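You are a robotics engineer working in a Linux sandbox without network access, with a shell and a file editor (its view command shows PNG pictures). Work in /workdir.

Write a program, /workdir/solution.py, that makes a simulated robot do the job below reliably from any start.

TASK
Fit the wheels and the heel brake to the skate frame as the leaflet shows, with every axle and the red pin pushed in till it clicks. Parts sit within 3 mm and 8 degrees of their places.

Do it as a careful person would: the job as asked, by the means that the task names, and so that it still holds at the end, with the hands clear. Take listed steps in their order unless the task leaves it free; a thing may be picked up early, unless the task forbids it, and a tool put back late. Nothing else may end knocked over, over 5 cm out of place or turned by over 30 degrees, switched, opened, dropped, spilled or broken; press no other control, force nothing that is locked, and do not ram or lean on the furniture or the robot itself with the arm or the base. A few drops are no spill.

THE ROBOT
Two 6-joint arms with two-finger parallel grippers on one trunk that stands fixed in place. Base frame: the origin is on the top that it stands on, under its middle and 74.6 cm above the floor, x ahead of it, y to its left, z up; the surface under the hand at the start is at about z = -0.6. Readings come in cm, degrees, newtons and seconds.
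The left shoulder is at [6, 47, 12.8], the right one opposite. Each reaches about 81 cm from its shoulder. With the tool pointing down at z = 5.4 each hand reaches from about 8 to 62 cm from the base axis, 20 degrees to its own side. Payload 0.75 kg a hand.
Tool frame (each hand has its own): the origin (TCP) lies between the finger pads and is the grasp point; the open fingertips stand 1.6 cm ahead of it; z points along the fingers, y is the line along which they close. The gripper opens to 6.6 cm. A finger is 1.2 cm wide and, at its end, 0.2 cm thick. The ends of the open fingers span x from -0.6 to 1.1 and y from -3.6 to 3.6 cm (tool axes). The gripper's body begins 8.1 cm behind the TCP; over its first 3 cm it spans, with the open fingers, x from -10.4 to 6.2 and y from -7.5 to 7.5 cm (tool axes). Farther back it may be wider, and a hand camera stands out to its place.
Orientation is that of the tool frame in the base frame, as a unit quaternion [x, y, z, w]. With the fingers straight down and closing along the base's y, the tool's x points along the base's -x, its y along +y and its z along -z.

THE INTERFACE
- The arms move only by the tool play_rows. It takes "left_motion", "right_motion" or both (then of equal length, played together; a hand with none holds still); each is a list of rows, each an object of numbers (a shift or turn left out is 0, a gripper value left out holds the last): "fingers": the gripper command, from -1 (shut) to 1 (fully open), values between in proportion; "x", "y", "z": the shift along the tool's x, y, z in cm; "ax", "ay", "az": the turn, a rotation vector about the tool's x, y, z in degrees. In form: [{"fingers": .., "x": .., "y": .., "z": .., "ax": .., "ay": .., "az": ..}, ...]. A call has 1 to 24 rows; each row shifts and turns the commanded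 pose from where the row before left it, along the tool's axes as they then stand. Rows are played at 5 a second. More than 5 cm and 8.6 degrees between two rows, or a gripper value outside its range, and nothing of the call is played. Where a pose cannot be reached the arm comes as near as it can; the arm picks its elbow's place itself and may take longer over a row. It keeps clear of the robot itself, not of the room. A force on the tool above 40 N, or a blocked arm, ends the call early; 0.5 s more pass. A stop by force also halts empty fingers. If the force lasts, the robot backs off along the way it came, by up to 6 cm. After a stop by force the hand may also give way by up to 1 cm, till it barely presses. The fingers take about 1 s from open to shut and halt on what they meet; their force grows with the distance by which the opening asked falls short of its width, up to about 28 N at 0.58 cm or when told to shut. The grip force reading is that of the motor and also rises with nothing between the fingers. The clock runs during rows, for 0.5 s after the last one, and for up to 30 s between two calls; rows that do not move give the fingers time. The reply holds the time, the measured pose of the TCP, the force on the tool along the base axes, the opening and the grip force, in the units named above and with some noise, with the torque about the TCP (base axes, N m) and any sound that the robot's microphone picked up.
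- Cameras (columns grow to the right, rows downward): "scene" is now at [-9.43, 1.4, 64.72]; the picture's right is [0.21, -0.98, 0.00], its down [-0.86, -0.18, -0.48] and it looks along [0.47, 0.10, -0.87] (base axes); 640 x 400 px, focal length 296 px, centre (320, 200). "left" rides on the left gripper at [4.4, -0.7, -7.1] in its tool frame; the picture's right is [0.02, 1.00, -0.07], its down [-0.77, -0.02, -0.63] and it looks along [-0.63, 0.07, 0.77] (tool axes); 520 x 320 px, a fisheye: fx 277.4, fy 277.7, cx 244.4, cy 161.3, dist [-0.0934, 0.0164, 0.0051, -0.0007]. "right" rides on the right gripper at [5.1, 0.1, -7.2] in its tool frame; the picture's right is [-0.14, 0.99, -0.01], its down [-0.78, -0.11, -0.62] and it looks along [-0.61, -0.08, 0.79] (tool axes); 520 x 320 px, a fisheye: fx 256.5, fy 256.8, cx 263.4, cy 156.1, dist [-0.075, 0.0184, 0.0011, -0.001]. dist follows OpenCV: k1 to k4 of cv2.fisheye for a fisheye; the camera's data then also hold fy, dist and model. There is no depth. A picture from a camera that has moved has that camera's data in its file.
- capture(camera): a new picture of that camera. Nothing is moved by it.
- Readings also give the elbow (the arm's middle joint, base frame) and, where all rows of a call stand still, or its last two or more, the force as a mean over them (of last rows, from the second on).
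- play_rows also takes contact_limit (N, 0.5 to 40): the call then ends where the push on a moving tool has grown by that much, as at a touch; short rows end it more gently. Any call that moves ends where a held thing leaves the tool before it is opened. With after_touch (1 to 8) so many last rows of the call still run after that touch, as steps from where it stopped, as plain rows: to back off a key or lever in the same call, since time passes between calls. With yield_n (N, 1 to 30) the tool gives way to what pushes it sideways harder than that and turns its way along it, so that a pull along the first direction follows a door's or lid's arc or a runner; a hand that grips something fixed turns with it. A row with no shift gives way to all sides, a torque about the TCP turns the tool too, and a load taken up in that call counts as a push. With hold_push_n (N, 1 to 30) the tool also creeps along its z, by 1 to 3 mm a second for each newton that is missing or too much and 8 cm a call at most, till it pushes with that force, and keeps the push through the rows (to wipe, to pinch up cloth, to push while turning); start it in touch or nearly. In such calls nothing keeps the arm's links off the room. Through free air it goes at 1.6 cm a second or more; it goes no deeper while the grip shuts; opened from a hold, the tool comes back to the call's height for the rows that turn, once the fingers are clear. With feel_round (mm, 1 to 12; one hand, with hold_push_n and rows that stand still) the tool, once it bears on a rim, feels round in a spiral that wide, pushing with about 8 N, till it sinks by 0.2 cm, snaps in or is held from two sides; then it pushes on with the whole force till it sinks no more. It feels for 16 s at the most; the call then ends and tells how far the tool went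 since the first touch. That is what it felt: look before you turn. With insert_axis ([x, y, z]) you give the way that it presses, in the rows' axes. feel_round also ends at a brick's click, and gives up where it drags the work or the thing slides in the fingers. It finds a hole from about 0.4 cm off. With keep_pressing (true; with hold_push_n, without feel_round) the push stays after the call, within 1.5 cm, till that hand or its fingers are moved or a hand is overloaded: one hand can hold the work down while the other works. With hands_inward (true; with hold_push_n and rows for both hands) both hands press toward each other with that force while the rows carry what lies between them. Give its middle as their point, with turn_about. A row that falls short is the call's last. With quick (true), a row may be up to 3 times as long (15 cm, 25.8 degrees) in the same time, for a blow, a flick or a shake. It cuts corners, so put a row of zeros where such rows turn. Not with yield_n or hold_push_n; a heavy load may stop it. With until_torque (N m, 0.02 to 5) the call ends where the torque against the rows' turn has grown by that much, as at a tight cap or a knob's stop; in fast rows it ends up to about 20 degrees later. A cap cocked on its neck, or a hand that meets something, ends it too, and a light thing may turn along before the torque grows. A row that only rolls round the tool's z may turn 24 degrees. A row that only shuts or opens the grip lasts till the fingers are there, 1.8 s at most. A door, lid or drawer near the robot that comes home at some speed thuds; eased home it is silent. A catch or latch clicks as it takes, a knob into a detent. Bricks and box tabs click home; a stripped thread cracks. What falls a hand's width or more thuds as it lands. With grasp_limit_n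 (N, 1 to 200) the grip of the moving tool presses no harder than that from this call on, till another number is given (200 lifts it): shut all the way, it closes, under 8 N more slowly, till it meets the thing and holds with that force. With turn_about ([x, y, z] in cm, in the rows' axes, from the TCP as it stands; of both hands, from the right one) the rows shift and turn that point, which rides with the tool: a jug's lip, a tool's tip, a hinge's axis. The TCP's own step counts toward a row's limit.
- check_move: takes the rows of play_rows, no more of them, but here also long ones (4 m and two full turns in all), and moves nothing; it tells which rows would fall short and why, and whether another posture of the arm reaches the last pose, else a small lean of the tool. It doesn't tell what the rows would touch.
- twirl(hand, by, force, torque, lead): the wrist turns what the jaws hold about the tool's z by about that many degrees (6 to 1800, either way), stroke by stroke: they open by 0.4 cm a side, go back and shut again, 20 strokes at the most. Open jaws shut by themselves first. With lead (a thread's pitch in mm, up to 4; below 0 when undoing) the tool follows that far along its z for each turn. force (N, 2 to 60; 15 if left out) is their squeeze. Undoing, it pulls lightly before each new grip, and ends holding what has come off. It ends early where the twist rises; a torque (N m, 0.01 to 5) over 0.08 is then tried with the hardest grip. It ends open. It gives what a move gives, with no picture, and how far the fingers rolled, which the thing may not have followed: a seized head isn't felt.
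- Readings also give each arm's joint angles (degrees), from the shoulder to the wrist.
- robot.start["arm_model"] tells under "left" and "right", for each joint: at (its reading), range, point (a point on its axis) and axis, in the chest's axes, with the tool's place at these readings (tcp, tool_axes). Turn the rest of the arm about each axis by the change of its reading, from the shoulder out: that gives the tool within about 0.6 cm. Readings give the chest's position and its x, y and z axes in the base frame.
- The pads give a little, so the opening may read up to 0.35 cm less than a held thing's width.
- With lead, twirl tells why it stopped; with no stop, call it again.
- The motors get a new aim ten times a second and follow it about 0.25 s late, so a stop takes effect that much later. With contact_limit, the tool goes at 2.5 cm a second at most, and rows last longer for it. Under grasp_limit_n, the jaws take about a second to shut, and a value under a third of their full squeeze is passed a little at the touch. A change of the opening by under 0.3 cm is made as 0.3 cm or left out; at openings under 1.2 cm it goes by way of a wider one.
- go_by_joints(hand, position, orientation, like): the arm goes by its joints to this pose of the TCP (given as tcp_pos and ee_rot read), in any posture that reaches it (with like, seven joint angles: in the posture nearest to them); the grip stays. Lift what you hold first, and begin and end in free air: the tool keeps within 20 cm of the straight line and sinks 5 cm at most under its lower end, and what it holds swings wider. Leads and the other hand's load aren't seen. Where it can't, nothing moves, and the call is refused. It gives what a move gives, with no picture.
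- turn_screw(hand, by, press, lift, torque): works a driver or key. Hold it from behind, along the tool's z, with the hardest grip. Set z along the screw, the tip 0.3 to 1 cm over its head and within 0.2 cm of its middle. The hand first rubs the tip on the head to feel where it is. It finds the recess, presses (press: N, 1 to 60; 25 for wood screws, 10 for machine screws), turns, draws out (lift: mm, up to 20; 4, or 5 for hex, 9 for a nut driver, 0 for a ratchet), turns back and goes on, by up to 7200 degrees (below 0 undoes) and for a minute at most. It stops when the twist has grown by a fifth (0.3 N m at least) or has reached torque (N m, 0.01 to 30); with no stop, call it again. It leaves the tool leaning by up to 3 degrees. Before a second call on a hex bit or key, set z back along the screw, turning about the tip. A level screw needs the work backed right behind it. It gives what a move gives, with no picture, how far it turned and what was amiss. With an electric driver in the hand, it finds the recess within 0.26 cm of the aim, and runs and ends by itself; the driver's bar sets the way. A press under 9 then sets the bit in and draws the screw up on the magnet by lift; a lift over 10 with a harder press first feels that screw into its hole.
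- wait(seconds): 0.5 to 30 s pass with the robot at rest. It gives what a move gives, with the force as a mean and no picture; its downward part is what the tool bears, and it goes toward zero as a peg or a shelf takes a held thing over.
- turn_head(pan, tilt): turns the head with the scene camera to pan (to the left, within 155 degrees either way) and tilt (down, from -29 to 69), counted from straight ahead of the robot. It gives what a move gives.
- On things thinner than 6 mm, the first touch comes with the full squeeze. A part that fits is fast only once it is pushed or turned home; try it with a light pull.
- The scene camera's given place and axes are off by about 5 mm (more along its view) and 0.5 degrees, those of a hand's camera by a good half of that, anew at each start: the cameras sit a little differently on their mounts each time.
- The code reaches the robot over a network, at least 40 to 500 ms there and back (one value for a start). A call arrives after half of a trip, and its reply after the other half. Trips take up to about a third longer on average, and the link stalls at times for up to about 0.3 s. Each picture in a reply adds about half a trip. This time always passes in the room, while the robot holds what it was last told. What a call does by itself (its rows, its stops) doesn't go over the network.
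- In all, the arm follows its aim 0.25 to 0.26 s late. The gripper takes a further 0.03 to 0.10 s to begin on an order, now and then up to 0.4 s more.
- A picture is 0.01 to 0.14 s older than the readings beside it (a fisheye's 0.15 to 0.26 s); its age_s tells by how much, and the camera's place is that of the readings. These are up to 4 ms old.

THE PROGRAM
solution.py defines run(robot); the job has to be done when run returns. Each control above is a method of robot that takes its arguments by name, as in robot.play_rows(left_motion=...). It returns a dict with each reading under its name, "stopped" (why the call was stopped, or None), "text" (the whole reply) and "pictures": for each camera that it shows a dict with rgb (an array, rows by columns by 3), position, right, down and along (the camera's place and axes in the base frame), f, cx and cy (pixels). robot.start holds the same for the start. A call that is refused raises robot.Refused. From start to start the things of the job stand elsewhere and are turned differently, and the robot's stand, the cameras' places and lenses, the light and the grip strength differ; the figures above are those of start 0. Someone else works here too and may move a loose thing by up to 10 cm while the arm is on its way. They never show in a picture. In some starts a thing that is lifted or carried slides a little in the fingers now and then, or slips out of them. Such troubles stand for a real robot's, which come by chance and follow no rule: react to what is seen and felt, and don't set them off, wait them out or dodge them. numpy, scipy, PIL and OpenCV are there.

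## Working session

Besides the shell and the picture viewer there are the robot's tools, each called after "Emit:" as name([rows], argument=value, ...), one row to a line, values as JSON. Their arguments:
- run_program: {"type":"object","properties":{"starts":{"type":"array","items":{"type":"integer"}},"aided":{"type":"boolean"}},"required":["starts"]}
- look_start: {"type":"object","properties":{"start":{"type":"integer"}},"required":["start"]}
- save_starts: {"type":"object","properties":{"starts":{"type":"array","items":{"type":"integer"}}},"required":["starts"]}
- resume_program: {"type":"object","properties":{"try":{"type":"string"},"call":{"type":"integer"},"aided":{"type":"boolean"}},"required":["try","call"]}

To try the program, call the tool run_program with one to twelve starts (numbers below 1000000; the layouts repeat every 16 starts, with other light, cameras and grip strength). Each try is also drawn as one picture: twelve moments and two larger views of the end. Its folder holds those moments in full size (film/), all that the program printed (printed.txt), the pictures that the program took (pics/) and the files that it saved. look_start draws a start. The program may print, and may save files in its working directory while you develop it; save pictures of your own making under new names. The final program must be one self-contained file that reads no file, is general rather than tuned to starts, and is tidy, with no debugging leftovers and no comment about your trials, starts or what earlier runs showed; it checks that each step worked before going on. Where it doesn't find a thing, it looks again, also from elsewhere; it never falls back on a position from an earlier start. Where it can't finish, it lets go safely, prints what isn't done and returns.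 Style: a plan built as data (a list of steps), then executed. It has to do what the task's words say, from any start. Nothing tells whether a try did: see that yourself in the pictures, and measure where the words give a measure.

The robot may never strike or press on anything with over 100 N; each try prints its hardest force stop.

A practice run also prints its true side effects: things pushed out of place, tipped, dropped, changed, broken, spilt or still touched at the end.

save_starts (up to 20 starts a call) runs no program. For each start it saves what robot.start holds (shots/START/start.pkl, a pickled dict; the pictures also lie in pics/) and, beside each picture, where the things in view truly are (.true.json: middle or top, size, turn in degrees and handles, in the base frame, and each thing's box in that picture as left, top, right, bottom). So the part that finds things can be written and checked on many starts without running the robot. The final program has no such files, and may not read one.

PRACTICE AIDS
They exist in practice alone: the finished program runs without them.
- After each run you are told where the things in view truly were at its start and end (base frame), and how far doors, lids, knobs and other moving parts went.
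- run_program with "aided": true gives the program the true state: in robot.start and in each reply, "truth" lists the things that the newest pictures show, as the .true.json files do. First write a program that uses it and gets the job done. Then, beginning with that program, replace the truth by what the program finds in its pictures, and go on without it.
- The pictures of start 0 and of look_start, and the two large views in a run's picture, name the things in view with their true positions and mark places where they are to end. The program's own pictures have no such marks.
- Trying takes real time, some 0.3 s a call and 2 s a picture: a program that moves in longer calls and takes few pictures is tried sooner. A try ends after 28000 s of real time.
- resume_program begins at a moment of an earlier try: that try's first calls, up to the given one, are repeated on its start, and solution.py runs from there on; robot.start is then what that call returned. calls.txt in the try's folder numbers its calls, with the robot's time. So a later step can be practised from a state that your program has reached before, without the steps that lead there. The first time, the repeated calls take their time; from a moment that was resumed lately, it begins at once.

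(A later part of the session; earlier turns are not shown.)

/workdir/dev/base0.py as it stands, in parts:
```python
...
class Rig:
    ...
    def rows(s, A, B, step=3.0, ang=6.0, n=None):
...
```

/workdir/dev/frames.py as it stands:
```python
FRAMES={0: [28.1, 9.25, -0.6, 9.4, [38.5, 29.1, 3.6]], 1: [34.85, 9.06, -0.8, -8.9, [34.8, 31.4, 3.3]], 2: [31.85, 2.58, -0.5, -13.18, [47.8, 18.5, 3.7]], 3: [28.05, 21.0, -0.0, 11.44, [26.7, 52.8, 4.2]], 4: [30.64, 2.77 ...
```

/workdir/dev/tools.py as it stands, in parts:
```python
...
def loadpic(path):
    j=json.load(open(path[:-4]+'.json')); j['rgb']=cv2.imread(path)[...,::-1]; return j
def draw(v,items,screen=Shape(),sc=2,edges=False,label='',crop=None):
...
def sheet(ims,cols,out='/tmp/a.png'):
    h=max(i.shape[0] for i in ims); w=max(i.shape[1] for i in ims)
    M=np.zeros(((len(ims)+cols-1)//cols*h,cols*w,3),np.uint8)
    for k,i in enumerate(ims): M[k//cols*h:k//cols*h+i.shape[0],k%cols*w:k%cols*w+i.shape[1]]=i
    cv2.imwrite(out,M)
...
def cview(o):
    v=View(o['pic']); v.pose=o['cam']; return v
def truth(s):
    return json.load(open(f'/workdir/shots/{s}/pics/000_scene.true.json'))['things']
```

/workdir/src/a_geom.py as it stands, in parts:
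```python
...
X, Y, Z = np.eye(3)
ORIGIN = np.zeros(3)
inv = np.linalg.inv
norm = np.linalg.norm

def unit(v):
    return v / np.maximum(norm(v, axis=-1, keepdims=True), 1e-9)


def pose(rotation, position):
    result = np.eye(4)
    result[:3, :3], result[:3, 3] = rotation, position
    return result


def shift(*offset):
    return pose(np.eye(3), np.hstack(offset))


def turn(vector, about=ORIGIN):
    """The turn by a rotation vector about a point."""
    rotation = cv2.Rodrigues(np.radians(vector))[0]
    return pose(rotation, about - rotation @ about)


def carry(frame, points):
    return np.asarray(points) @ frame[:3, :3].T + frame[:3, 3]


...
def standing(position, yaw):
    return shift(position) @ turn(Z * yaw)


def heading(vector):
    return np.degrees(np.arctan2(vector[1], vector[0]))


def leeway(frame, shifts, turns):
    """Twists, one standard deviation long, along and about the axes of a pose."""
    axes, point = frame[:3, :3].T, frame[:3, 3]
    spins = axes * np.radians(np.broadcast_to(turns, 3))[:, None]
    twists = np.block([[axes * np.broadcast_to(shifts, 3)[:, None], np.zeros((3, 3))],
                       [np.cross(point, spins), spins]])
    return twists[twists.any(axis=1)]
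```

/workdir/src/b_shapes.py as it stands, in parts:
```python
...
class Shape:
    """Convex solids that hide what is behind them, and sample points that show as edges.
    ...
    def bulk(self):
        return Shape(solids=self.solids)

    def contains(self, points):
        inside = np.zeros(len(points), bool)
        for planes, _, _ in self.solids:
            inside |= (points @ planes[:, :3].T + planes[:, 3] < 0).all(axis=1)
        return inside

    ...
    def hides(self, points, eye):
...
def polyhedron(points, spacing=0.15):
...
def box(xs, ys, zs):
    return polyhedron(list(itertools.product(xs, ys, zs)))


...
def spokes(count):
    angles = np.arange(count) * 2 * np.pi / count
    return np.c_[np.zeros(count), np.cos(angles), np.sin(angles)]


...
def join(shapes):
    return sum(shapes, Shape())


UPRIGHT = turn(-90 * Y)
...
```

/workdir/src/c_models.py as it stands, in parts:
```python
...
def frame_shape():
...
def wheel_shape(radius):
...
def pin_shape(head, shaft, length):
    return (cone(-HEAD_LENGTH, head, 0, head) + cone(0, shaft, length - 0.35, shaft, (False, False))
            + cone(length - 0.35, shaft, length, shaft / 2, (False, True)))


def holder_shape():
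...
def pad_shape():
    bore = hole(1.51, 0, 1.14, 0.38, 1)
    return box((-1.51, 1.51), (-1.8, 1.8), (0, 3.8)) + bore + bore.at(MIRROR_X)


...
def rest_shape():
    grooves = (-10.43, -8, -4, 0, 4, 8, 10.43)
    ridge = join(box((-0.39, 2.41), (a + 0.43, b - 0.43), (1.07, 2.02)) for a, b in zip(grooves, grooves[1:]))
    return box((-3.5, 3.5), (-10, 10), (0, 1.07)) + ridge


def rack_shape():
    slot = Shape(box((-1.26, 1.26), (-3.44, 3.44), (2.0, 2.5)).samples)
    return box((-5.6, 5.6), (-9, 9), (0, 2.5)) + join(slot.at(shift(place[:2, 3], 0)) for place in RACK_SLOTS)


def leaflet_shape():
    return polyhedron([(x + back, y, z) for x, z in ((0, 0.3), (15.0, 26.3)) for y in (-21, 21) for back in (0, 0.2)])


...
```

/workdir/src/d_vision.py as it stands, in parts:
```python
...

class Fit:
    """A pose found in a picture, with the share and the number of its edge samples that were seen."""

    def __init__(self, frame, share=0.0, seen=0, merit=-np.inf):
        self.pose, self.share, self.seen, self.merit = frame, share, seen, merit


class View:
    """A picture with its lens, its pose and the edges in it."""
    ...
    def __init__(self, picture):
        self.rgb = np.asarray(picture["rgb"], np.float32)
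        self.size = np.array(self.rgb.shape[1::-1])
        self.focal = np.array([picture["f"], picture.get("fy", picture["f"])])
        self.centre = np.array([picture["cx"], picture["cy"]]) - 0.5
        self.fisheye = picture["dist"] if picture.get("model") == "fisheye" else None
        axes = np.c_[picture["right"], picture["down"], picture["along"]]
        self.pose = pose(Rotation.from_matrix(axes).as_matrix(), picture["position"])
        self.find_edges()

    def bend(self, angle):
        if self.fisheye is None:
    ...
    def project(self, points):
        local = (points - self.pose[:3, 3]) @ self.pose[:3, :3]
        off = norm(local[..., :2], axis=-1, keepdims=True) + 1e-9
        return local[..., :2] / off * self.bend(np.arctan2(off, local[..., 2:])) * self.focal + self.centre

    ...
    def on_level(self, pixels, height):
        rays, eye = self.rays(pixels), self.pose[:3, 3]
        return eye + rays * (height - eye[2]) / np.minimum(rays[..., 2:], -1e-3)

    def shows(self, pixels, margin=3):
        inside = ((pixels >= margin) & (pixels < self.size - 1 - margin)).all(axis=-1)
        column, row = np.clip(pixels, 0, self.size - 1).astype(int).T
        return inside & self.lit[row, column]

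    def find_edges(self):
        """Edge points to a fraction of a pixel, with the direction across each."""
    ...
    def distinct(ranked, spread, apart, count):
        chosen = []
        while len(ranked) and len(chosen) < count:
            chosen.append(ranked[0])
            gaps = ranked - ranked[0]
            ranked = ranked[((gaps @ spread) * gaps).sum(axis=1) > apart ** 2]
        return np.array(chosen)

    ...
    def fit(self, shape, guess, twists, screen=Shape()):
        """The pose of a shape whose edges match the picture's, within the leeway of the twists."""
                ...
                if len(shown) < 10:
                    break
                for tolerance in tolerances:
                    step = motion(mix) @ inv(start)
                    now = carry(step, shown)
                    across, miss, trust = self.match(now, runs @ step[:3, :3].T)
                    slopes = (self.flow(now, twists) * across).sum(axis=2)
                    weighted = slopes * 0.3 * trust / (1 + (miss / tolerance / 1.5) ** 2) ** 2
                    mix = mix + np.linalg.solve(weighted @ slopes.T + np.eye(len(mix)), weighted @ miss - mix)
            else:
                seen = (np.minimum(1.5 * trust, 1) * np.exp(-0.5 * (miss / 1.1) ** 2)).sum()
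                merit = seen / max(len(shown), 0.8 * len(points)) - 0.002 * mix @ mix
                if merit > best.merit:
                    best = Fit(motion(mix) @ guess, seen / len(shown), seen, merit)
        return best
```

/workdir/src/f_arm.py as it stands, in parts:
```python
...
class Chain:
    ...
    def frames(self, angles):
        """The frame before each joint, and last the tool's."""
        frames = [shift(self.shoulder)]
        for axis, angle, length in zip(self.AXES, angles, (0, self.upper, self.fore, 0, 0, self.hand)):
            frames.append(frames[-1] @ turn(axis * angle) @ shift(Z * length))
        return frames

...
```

```bash
cd /workdir
cat > /tmp/t.py <<'E'
exec(open('/workdir/dev/tools.py').read())
V=pickle.load(open('dev/V.pkl','rb'))
import collections
def feat(c): c=np.log(c+12); return np.array([c[0]-c[1],c[2]-c[1],c.mean()])
for kind in ('scene','hand'):
  S=collections.defaultdict(list)
  views=[(s,View(loadpic(f'shots/{s}/pics/000_scene.png')),None) for s in range(16)] if kind=='scene' else [(o['s'],cview(o),o) for o in V if o['n']>21]
  for s,v,o in views:
    L=np.log(v.rgb+12); u=L[...,0]-L[...,1]; w=L[...,2]-L[...,1]; m=(u<-.17)&(w<0.03); tab=np.median(v.rgb[m],0); S['table'].append(feat(tab)); tb=feat(tab)[2]
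    for t in truth(s):
        g=standing(t['centre'],t['yaw']+90)
        p={'white wheel':(0,0,3.2),'orange wheel':(0,0,3.4),'brake holder':(-2.3,-2.6,0),'brake pad':(0,0,1),'gold axle':(-2.1,0,0),'black axle':(-2.4,0,0),'red pin':(-2.4,0,0),'axle rest':(.9,2,1),'wheel rack':(-5,0,1.2),'skate leaflet':(-9,0,-12.2)}[t['name']]
        P=carry(g,[p]); px=v.project(P)
        if not v.shows(px)[0]: continue
        if o and (norm(P[0]-v.pose[:3,3])>25 or abs(px[0,0]-v.centre[0])>70): continue
        c,r=px[0].round().astype(int); k=1 if not o else 5
        S[t['name']].append(feat(np.median(v.rgb[max(r-k,0):r+k+1,c-k:c+k+1].reshape(-1,3),0))-[0,0,tb])
  for k,x in S.items(): print(kind,'%-14s'%k,len(x),*np.percentile(x,[12,50,88],axis=0).T)
E
python /tmp/t.py
```

```text
scene table          16 [-0.33 -0.23 -0.18] [-0.3  -0.2  -0.11] [3.98 4.43 4.56]
scene white wheel    32 [-0.06  0.05  0.12] [-0.27 -0.09 -0.01] [0.05 0.84 1.17]
scene orange wheel   32 [0.21 0.64 0.77] [-1.37 -0.57 -0.33] [-0.05  0.19  0.86]
scene brake holder   16 [-0.61 -0.5  -0.39] [0.36 0.43 0.51] [-0.37 -0.2   0.4 ]
scene brake pad      16 [-0.05  0.03  0.11] [-0.09 -0.06  0.  ] [-0.7  -0.46  0.19]
scene gold axle      48 [0.21 0.31 0.39] [-1.48 -1.03 -0.52] [-0.22  0.09  0.79]
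scene black axle     16 [0.01 0.14 0.31] [-0.28 -0.17 -0.02] [-0.57 -0.24  0.37]
scene red pin        16 [0.5  0.81 1.  ] [-0.55 -0.28  0.04] [-0.22  0.    0.48]
scene axle rest      16 [0.18 0.26 0.36] [-0.63 -0.44 -0.36] [0.27 0.37 0.79]
scene wheel rack     16 [0.19 0.3  0.39] [-0.7  -0.46 -0.34] [0.02 0.2  0.65]
scene skate leaflet  16 [-0.01  0.07  0.13] [-0.14 -0.08 -0.02] [0.56 0.75 1.28]
hand table          85 [nan nan nan] [nan nan nan] [nan nan nan]
hand white wheel    34 [-0.01  0.02  0.14] [-0.18 -0.01  0.06] [nan nan nan]
hand orange wheel   24 [0.56 0.61 0.77] [-1.43 -0.64 -0.33] [-0.21  0.3   1.85]
hand wheel rack     20 [0.13 0.27 0.36] [-0.48 -0.32 -0.12] [0.2  0.72 2.14]
hand brake holder   22 [-0.49 -0.39 -0.27] [0.24 0.4  0.51] [-0.18 -0.05  0.43]
hand brake pad      12 [-0.02  0.    0.04] [-0.1  -0.03  0.07] [-0.77 -0.52 -0.37]
hand gold axle      30 [0.18 0.25 0.33] [-1.95 -1.11 -0.48] [-0.56 -0.16  0.12]
hand axle rest      20 [0.2  0.23 0.26] [-0.54 -0.4  -0.27] [0.13 0.37 0.57]
hand black axle     11 [-0.02  0.02  0.11] [-0.15 -0.08  0.06] [-0.93 -0.65 -0.23]
hand red pin        10 [0.87 1.29 1.37] [-0.52 -0.04  0.35] [-0.49 -0.14  0.04]
numpy/_core/fromnumeric.py:3860: RuntimeWarning: Mean of empty slice.
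  return _methods._mean(a, axis=axis, dtype=dtype,
numpy/_core/_methods.py:136: RuntimeWarning: invalid value encountered in divide
  ret = um.true_divide(
```

```bash
cd /workdir && python - <<'E'
p='src/d_vision.py'; s=open(p).read()
s=s.replace('''class Fit:
''','''TINTS = {"pale": (0, 0), "green": (-0.23, -0.1), "wood": (0.21, -0.35), "orange": (0.58, -0.75),
         "gold": (0.18, -1.0), "red": (0.8, -0.1), "blue": (-0.4, 0.4)}


def colour_masks(rgb):
    """Which pixels have which colour, going by the logarithms of red and blue over green."""
    logs = np.log(cv2.GaussianBlur(rgb, (0, 0), 0.8) + 12)
    tint, light = logs[..., ::2] - logs[..., 1:2], logs.mean(axis=2)
    some, cast = tint[light > 3.4][::7], np.array([0.06, -0.04])
    for _ in range(6):
        cast = np.vstack([cast, some[norm(some - cast, axis=1) < 0.11]]).mean(axis=0)
    nearest = np.argmin([((tint - cast - value) ** 2).sum(axis=2) for value in TINTS.values()], axis=0)
    masks = {name: nearest == index for index, name in enumerate(TINTS)}
    table = np.median(light[masks["green"]] if masks["green"].any() else light)
    masks["dark"] = masks["pale"] & (light < table - 0.05)
    masks["pale"] &= ~masks["dark"]
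    return masks


class Fit:
''',1); open(p,'w').write(s)
E
cat >> dev/tools.py <<'E'
PAL=dict(pale=(220,220,220),green=(60,120,60),wood=(70,120,160),orange=(0,128,255),gold=(0,255,255),red=(0,0,255),blue=(255,80,0),dark=(30,30,30))
def paint(rgb):
    o=np.zeros(rgb.shape,np.uint8)
    for k,m in colour_masks(rgb).items(): o[m]=PAL[k]
    return o
def parked(s,k=1):
    if s in (3,7,9): return pickle.load(open(f'/workdir/runs/007_start{s}/scene.pkl','rb'))['pictures']['scene']
    return pickle.load(open(f'/workdir/dev/scene{s}.pkl','rb'))[k]
E
cat > /tmp/t.py <<'E'
exec(open('/workdir/dev/tools.py').read())
V=pickle.load(open('dev/V.pkl','rb'))
ims=[paint(View(parked(s)).rgb) for s in (1,3,4,7,8,10)]
for s,h,n in ((1,'left',23),(1,'right',28),(6,'right',29),(8,'right',28),(10,'left',22),(10,'right',28)):
    o=[o for o in V if (o['s'],o['h'])==(s,h) and o['n']<=n][-1]; ims.append(paint(cview(o).rgb)[::-1,::-1])
sheet(ims,3)
E
python /tmp/t.py
```

```text
(no output)
```

View /tmp/a.png

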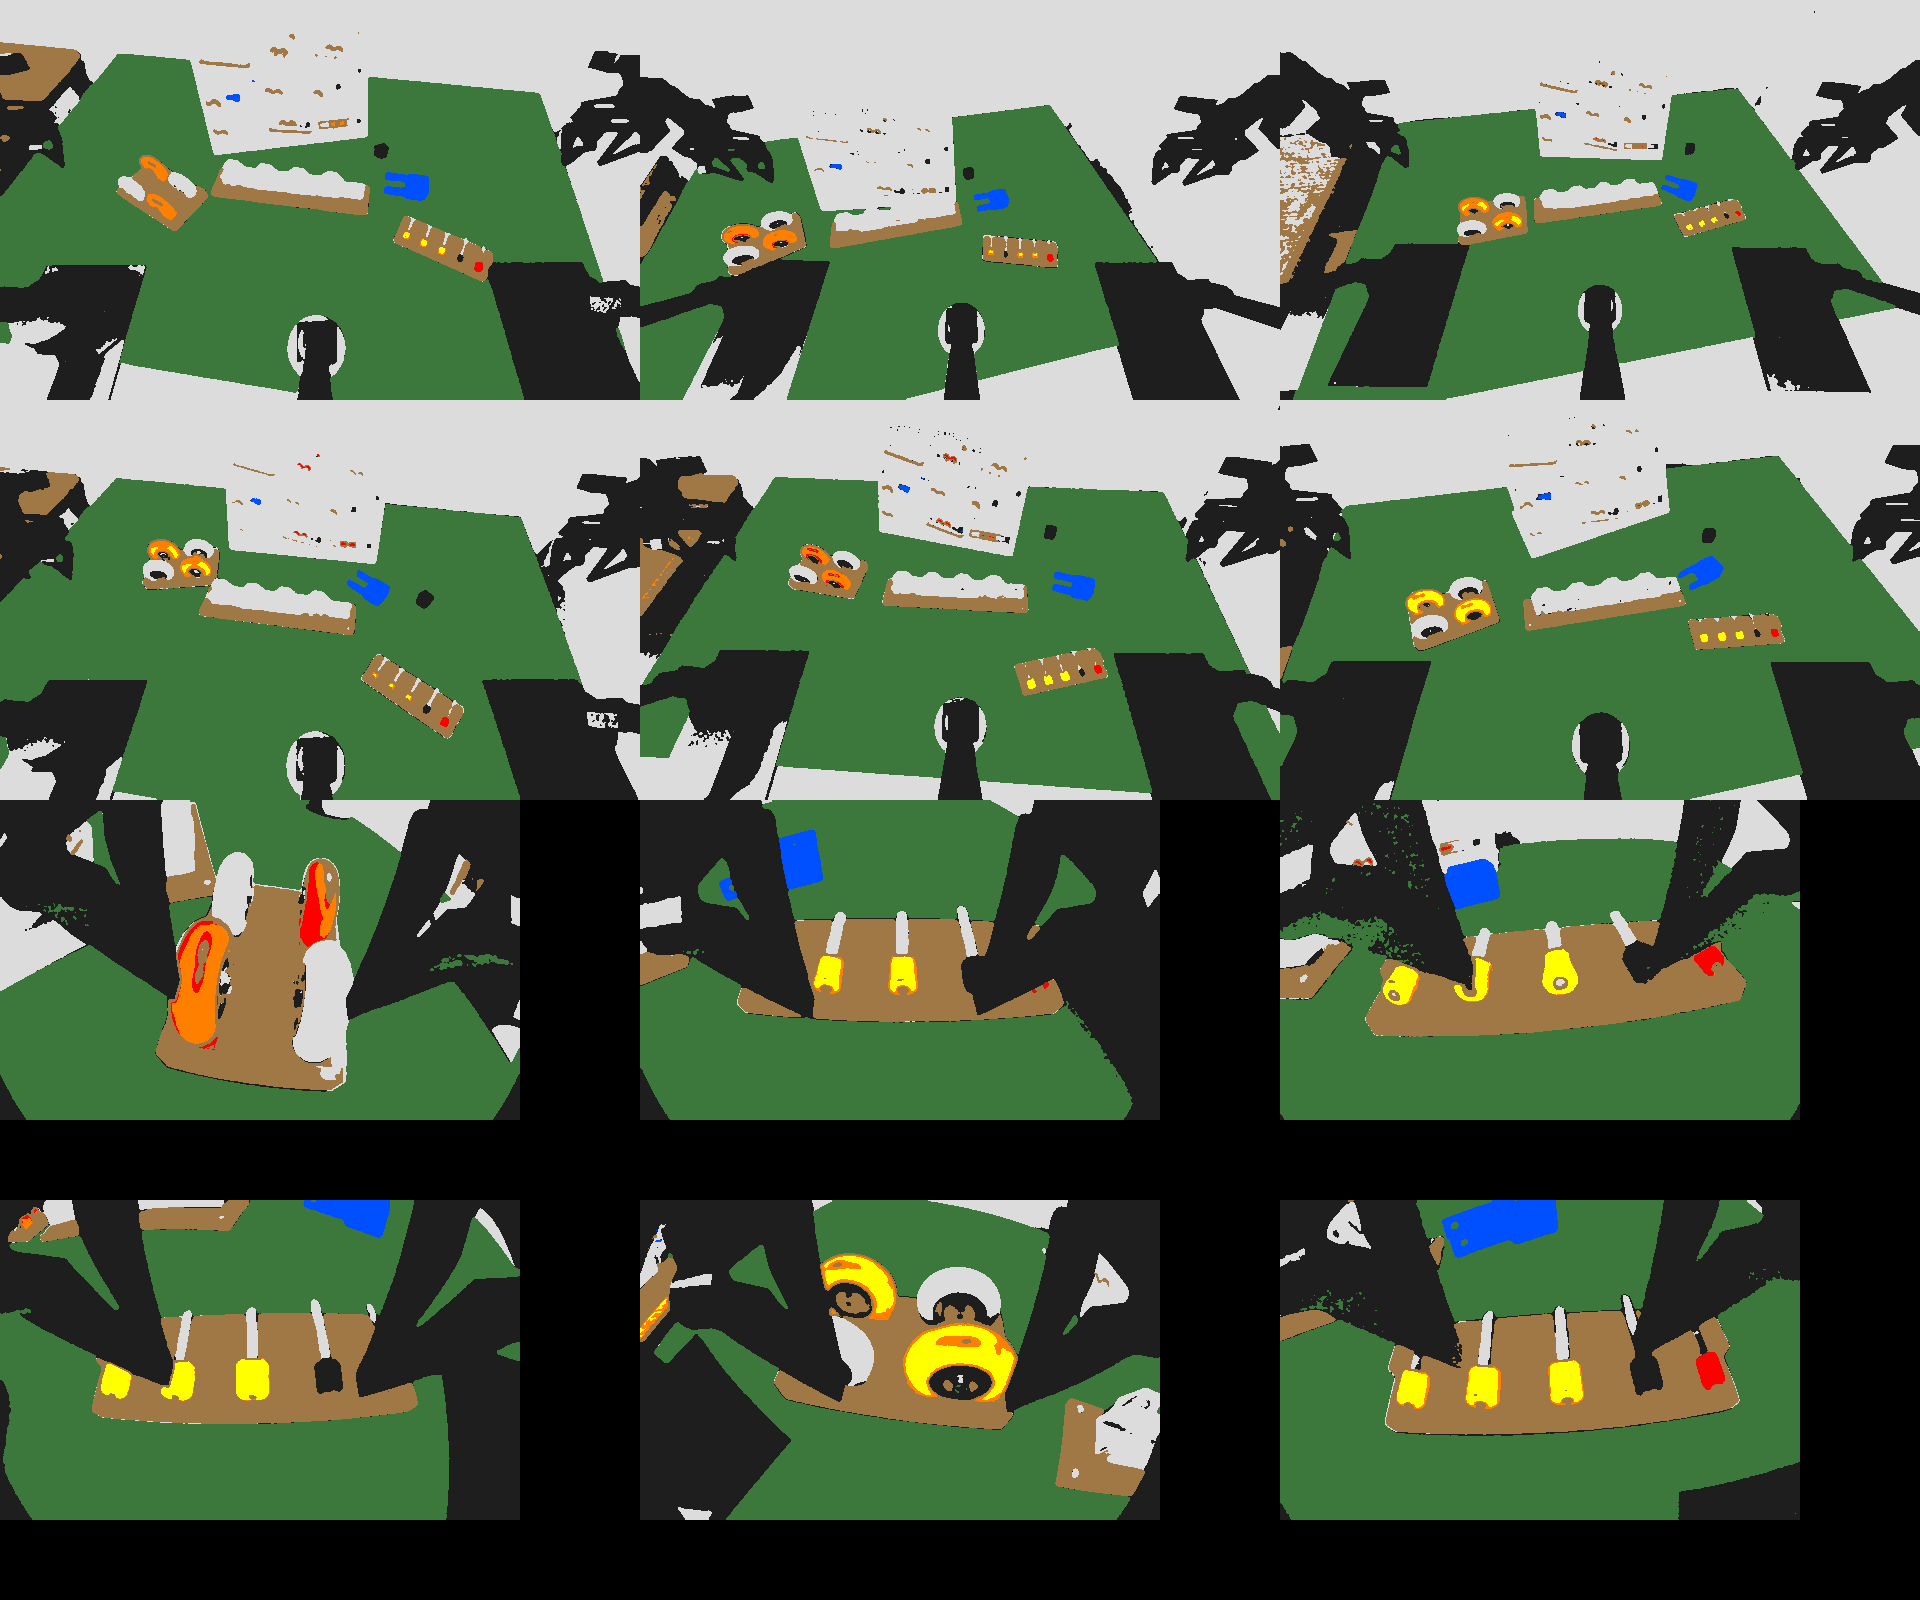

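Emit:
save_starts(starts=[16,17,18,19,20,21,22,23,24,25,26,27,28,29,30,31])

```text
shots/16: start.pkl, pics/000_scene.true.json, pics/000_right.true.json, pics/000_left.true.json
shots/17: start.pkl, pics/000_scene.true.json, pics/000_right.true.json, pics/000_left.true.json
shots/18: start.pkl, pics/000_scene.true.json, pics/000_right.true.json, pics/000_left.true.json
shots/19: start.pkl, pics/000_scene.true.json, pics/000_right.true.json, pics/000_left.true.json
shots/20: start.pkl, pics/000_scene.true.json, pics/000_right.true.json, pics/000_left.true.json
shots/21: start.pkl, pics/000_scene.true.json, pics/000_right.true.json, pics/000_left.true.json
shots/22: start.pkl, pics/000_scene.true.json, pics/000_right.true.json, pics/000_left.true.json
shots/23: start.pkl, pics/000_scene.true.json, pics/000_right.true.json, pics/000_left.true.json
shots/24: start.pkl, pics/000_scene.true.json, pics/000_right.true.json, pics/000_left.true.json
shots/25: start.pkl, pics/000_scene.true.json, pics/000_right.true.json, pics/000_left.true.json
shots/26: start.pkl, pics/000_scene.true.json, pics/000_right.true.json, pics/000_left.true.json
shots/27: start.pkl, pics/000_scene.true.json, pics/000_right.true.json, pics/000_left.true.json
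shots/28: start.pkl, pics/000_scene.true.json, pics/000_right.true.json, pics/000_left.true.json
shots/29: start.pkl, pics/000_scene.true.json, pics/000_right.true.json, pics/000_left.true.json
shots/30: start.pkl, pics/000_scene.true.json, pics/000_right.true.json, pics/000_left.true.json
shots/31: start.pkl, pics/000_scene.true.json, pics/000_right.true.json, pics/000_left.true.json
```

```bash
cd /workdir && python - <<'E'
p='src/a_geom.py'; s=open(p).read()
s=s.replace("ORIGIN = np.zeros(3)\n","ORIGIN = np.zeros(3)\nSAME = np.eye(4)\n")
s=s.replace('''def leeway(''','''def grid(xs, ys, zs):
    return np.array(list(itertools.product(*map(np.atleast_1d, (xs, ys, zs)))), float)


def angle_between(one, other):
    return np.degrees(np.arccos(np.clip(unit(one) @ unit(other), -1, 1)))


def leeway(''');open(p,'w').write(s)
p='src/b_shapes.py'; s=open(p).read()
s=s.replace("polyhedron(list(itertools.product(xs, ys, zs)))","polyhedron(grid(xs, ys, zs))"); open(p,'w').write(s)
p='src/d_vision.py'; s=open(p).read()
s=s.replace('''    def __init__(self, frame, share=0.0, seen=0, merit=-np.inf):
        self.pose, self.share, self.seen, self.merit = frame, share, seen, merit
''','''    def __init__(self, frame, share=0.0, seen=0, merit=-np.inf, mix=None, spread=None):
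        self.pose, self.share, self.seen, self.merit = frame, share, seen, merit
        self.mix, self.spread = mix, spread
''')
s=s.replace('''                    mix = mix + np.linalg.solve(weighted @ slopes.T + np.eye(len(mix)), weighted @ miss - mix)
''','''                    spread = inv(weighted @ slopes.T + np.eye(len(mix)))
                    mix = mix + spread @ (weighted @ miss - mix)
''').replace("seen / len(shown), seen, merit)","seen / len(shown), seen, merit, mix, spread)")
s=s.replace('''        self.find_edges()

''','''        self.masks = colour_masks(self.rgb)
        self.find_edges()

''',1)
s=s.replace('''        column, row = np.clip(pixels, 0, self.size - 1).astype(int).T
        return inside & self.lit[row, column]
''','''        return inside & self.sample(self.lit, pixels)

    def sample(self, layer, pixels):
        nearest = np.clip(pixels + 0.5, 0, self.size - 1).astype(int)
        return layer[nearest[..., 1], nearest[..., 0]]

    def mask(self, colours):
        mask = np.any([self.masks[name] for name in colours], axis=0) & self.lit
        mask[[0, -1]] = mask[:, [0, -1]] = False
        return mask

    def coloured(self, colours, points):
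        """The share of the points that show in one of the colours."""
        return self.sample(self.mask(colours), self.project(points)).mean(axis=-1)

    def spot(self, marks, level, screen, count):
        """Standing poses at which a thing's marks fall on their colours, the best first."""
        random = np.random.default_rng(0)
        colours, points = marks[0]
        pixels = random.permutation(np.argwhere(self.mask(colours)))[:20000, ::-1]
        feet = self.on_level(pixels, level)
        pixels = pixels[WORK_AREA.contains(feet) & ~screen.hides(feet, self.pose[:3, 3])]
        if len(pixels) < 4:
            return []
        pixels, keys = random.choice(pixels, 5000), random.choice(points, 5000)
        flat = np.array([1, 1j, 0])
        size = np.abs(points @ flat).mean() + 1
        yaws = random.uniform(-np.pi, np.pi, len(keys))
        places = self.on_level(pixels, level + keys[:, 2:]) @ flat - keys @ flat * np.exp(1j * yaws)
        for jitter in (1.2, 0.8, 0.5, 0.3, 0.2):
            spins = np.exp(1j * yaws)
            score = np.ones(len(places))
            for colours, points in marks:
                at = places[:, None] + np.outer(spins, points @ flat)
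                score *= 0.1 + self.coloured(colours, np.dstack(np.broadcast_arrays(at.real, at.imag, level + points[:, 2])))
            ranked = np.c_[places.real, places.imag, spins.real, spins.imag][np.argsort(-score)[:500]]
            best = self.distinct(ranked, np.diag([1, 1, size, size]) ** 2, 0.5 * size, 20)
            noise = jitter * random.standard_normal((3, 50, len(best)))
            noise[:, 0] = 0
            places = (best[:, 0] + noise[0] + 1j * (best[:, 1] + noise[1])).ravel()
            yaws = (np.arctan2(best[:, 3], best[:, 2]) + noise[2] / size).ravel()
        return [standing((x, y, level), heading(facing)) for x, y, *facing in best[:count]]
''')
s=s.replace('''TINTS =''','''WORK_AREA = box((-12, 80), (-60, 75), (-10, 30))
TINTS =''',1)
open(p,'w').write(s)
E
cat > src/e_things.py <<'E'
# ---------------------------------------------------------------- what is known of each thing

DOWN = turn(180 * Y)
FINGERTIP = np.array([0.3, 0, 1.4])
HALF_TURNS = [SAME, turn(180 * Z)]
ROLLS = [turn(angle * X) for angle in range(0, 360, 10)]
GREEN, WOOD, PALE, DARK, BLUE = ({name} for name in ("green", "wood", "pale", "dark", "blue"))
ORANGE, GOLD, RED = {"orange", "gold", "red"}, {"gold", "orange"}, {"red", "orange"}
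ANY_COLOUR = {*TINTS, "dark"}


class Thing:
    """A shape with coloured marks, the ways it can lie on a table, and its pose on whatever bears it."""

    postures = [SAME]
    lookalikes = [SAME]
    turns = np.ones(3)

    def __init__(self, name, shape, marks):
        self.name, self.shape, self.marks = name, shape, marks
        self.bearer = self.local = None
        self.seen_close = False

    @property
    def pose(self):
        return self.bearer.pose @ self.local

    def put(self, frame, bearer=None):
        self.bearer = bearer or self.bearer
        self.local = inv(self.bearer.pose) @ frame

    def lying(self, frame, level=0):
        """The pose, raised or lowered till the thing rests at that level."""
        return shift(Z * (level - carry(frame, self.shape.samples[:, 0])[:, 2].min())) @ frame


class Grip:
    """The tool's pose on a part, the part's width there, and how much less this grip is liked."""

    def __init__(self, point, yaw, pitch, width, cost=0):
        self.pose = standing(point, yaw) @ turn(-pitch * Y) @ DOWN @ shift(-FINGERTIP)
        self.width, self.cost = width, cost


class Part(Thing):
    """A thing to fit. It comes to its seat along its way: through free air, then through tight places.

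    Both are given as distances from the seat. Its twins are the turns that leave it the same.
    """

    way = -Z
    twins = [SAME]
    clicks = False
    fitted = False


class Wheel(Part):
    twins = [roll @ half for roll in ROLLS for half in HALF_TURNS]
    turns = Y + Z
    grips = [Grip((0, 0, 2.2), 90, 0, 2.38)]
    free, tight = (6.0, 2.4), (1.2, 0.1)

    def __init__(self, name, colours, radius):
        tread = spokes(12) * (radius - 0.6)
        around = np.vstack([spokes(12) * (radius + 1.5) + side * X for side in (-1.5, 1.5)])
        super().__init__(name, wheel_shape(radius), [(colours, tread), (ANY_COLOUR - colours, around)])
        self.postures = [self.lying(UPRIGHT), self.lying(SAME)]


class Pin(Part):
    way = X
    twins = ROLLS
    turns = Y + Z
    clicks = True

    def __init__(self, name, colours, head, shaft, length):
        marks = [(colours, grid((-1.2, -0.8, -0.4), (-0.3, 0.3), 0)),
                 (PALE | DARK, grid(np.linspace(0.7, length - 0.5, 6), 0, 0)),
                 (GREEN | WOOD, grid((-2.5, -1, 0.5, 2, 3.5), (-1.6, 1.6), 0))]
        super().__init__(name, pin_shape(head, shaft, length), marks)
        self.postures = [self.lying(turn(Y * np.degrees((head - shaft) / length))), self.lying(SAME)]
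        self.grips = [Grip((-1.0, 0, -0.1), 0, pitch, 2 * head, cost) for pitch, cost in ((25, 0), (35, 0.3), (45, 1))]
        self.free, self.tight = (length + 2, length + 0.4), (length - 0.6, length - 1.5, 1.4, 0.5)


class Holder(Part):
    grips = [Grip((0, 0.8, 2.1), yaw, pitch, 4.6, cost)
             for yaw, cost in ((90, 0), (-90, 4)) for pitch in range(-40, 51, 10)]
    free, tight = (5.6, 2.7), (1.7, 0.6, 0)

    def __init__(self):
        body = np.vstack([grid((-1.8, 1.8), (-1.8, 1.8), (0.5, 3.2)), grid((-2.15, 2.15), (3, 4.3, 5.6, 7.2), 2)])
        around = np.vstack([grid((-4.5, 4.5), (-2, 1, 4, 7), 2), grid((-2, 0, 2), (-4.5, 9), 2), grid(0, (4, 5, 6, 7), 2)])
        super().__init__("brake holder", holder_shape(), [(BLUE, body), (ANY_COLOUR - BLUE, around)])
        self.postures = [self.lying(turn(vector)) for vector in (ORIGIN, 90 * Y, -90 * Y, 180 * Y, 90 * X)]


class Pad(Part):
    twins = HALF_TURNS
    lookalikes = [turn(yaw * Z) for yaw in range(0, 180, 30)]
    grips = [Grip((0, 0, 2.9), yaw, pitch, 3.02 if yaw % 180 else 3.6)
             for yaw in (0, 90) for pitch in range(-40, 51, 10)]
    free, tight = (4.0, 2.5), (1.5, 0)

    def __init__(self):
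        around = carry(shift(0, 0, 1.9) @ UPRIGHT, spokes(16) * 4)
        super().__init__("brake pad", pad_shape(), [(DARK, grid((-1.2, 0, 1.2), (-1.4, 0, 1.4), (0.4, 3.4))), (GREEN, around)])


def make_frame():
    along = np.linspace(-18, 13, 12)
    board = np.vstack([grid(-3.2, np.linspace(-20.2, 16.2, 12), 1.2), grid((-2, 0), (-20.4, 16.2), 1.2)])
    around = np.vstack([grid((-5.2, 9), along[::2], 0), grid((-3, -1, 1), (-22.5, 19), 0)])
    return Thing("skate frame", frame_shape(), [(WOOD, board), (PALE, grid((-1.7, 1.5), along, 4.2)), (GREEN, around)])


def make_leaflet():
    sheet = np.vstack([grid(0.58 * z, np.linspace(-20, 20, 7), z) for z in (0.9, 4, 9)])
    beside = np.vstack([grid(0.58 * z, (-22.5, 22.5), z) for z in (0, 2, 4)])
    return Thing("leaflet", leaflet_shape(), [(PALE, sheet), (GREEN, grid(-1.2, np.linspace(-20, 20, 9), 0)), (GREEN, beside)])


def make_rack():
    tops = np.vstack([carry(slot, grid(0, (-1.5, 0, 1.5), 2.6)) for slot in RACK_SLOTS])
    rim = np.vstack([grid((-5.2, 5.2), np.linspace(-8.5, 8.5, 5), 2.2), grid((-2, 0, 2), (-8.5, 8.5), 2.2)])
    around = np.vstack([grid((-8, 8), (-8, -4, 0, 4, 8), 1.2), grid((-4, 0, 4), (-11, 11), 1.2)])
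    return Thing("wheel rack", rack_shape(), [(ORANGE, tops), (PALE, tops), (WOOD, rim), (GREEN, around)])


def make_rest():
    wood = grid((-3, 0, 3), (-9.5, -6, -2, 2, 6, 9.5), 1)
    around = np.vstack([grid((-5, 5), (-8, -4, 0, 4, 8), 0.6), grid((-2.5, 0, 2.5), (-11.5, 11.5), 0.6)])
    rest = Thing("axle rest", rest_shape(), [(WOOD, wood), (GREEN, around)])
    rest.lookalikes = HALF_TURNS
    return rest


def make_wheels():
    return [Wheel(*data) for data in [("white wheel", PALE, 3.6), ("orange wheel", ORANGE, 3.8)] * 2]


def make_pins():
    return [Pin(*data) for data in [("gold axle", GOLD, 0.78, 0.37, 4.12)] * 3
            + [("black axle", DARK, 0.78, 0.37, 4.84), ("red pin", RED, 0.67, 0.25, 4.84)]]


E
cat > /tmp/t.py <<'E'
exec(open('/workdir/dev/tools.py').read()); exec(open('/workdir/dev/frames.py').read())
t=time.time(); W=make_wheels(); P=make_pins()
T=[make_frame(),make_leaflet(),make_rack(),make_rest(),Holder(),Pad()]; print(time.time()-t)
T[2].shape+=join(w.shape.at(s) for w,s in zip([W[1],W[0],W[2],W[3]],RACK_SLOTS)); T[3].shape+=join(w.shape.at(s) for w,s in zip(P,REST_SLOTS))
ims=[]
for s in (1,3,4,6,7,8,9,10):
    v=View(parked(s)); scr=Shape(); level=-.5; items=[]; out=''; t0=time.time()
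    for th in T:
        c=[]
        for g in v.spot(th.marks,level,scr,2):
            for l in th.lookalikes:
                f=v.fit(th.shape,g@l,leeway(g,(.6,.6,.6 if th is T[0] else .2),(0,0,10 if isinstance(th,Part) else 3)),scr)
                col=np.prod([v.coloured(a,carry(f.pose,p)) for a,p in th.marks])**(1/len(th.marks)); c.append((f.merit+col,f,col))
        c.sort(key=lambda x:-x[0]); _,f,col=c[0]; out+=' | %.2f %.2f (%.2f) %4.0f'%(f.share,col,c[0][0]-c[1][0],heading(f.pose[:,0]))
        if th is T[0]: level=f.pose[2,3]
        items.append(th.shape.at(f.pose)); scr+=items[-1].bulk()
    print(s,'%.1fs'%(time.time()-t0),out)
    ims.append(draw(v,items,sc=2,crop=(v.project(np.array([35,8,0])),470,210)))
sheet(ims,2)
E
python /tmp/t.py
```

```text
0.06369185447692871
1 1.1s  | 0.66 0.98 (0.55)   -9 | 0.98 0.98 (0.66)    9 | 0.72 0.47 (0.01)  148 | 0.70 0.94 (0.00)  -28 | 0.60 1.00 (0.04)  -10 | 0.72 0.85 (0.04) -163
3 1.1s  | 0.63 0.85 (0.40)   12 | 0.26 0.73 (0.09)  -58 | 0.83 0.51 (0.00) -151 | 0.66 1.00 (0.01)   -6 | 0.65 1.00 (0.05)   11 | 0.77 0.97 (0.06)   24
4 1.2s  | 0.66 0.98 (0.47)    9 | 0.98 0.98 (0.85)   -3 | 0.73 0.60 (0.01) -168 | 0.64 0.97 (0.00)   16 | 0.67 1.00 (0.04)  -25 | 0.70 0.82 (0.06)   -3
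6 1.3s  | 0.65 1.00 (0.53)    2 | 0.98 0.98 (0.74)    9 | 0.76 0.61 (0.00)  -16 | 0.71 1.00 (0.00)    3 | 0.65 1.00 (0.00)   23 | 0.83 0.94 (0.00)    2
7 1.3s  | 0.65 1.00 (0.49)   -9 | 0.97 0.98 (0.78)   -8 | 0.72 0.56 (0.00) -175 | 0.68 1.00 (0.00)  -37 | 0.60 1.00 (0.02)  -40 | 0.75 0.91 (0.02)  -50
8 1.2s  | 0.67 1.00 (0.52)   -4 | 0.99 0.98 (0.18)  -14 | 0.75 0.59 (0.01)  169 | 0.69 1.00 (0.01)   12 | 0.67 1.00 (0.04)  -17 | 0.58 0.94 (0.01)  162
9 1.2s  | 0.67 0.98 (0.49)    7 | 0.99 0.98 (0.20)   13 | 0.76 0.59 (0.00)  179 | 0.69 1.00 (0.01)   41 | 0.65 0.94 (0.25)   52 | 0.79 0.91 (0.01)  176
10 1.2s  | 0.65 0.98 (0.46)   10 | 0.95 0.98 (0.59)   24 | 0.83 0.61 (0.00) -156 | 0.63 1.00 (0.01)    5 | 0.70 1.00 (0.04)   29 | 0.70 0.82 (0.01)  175
```

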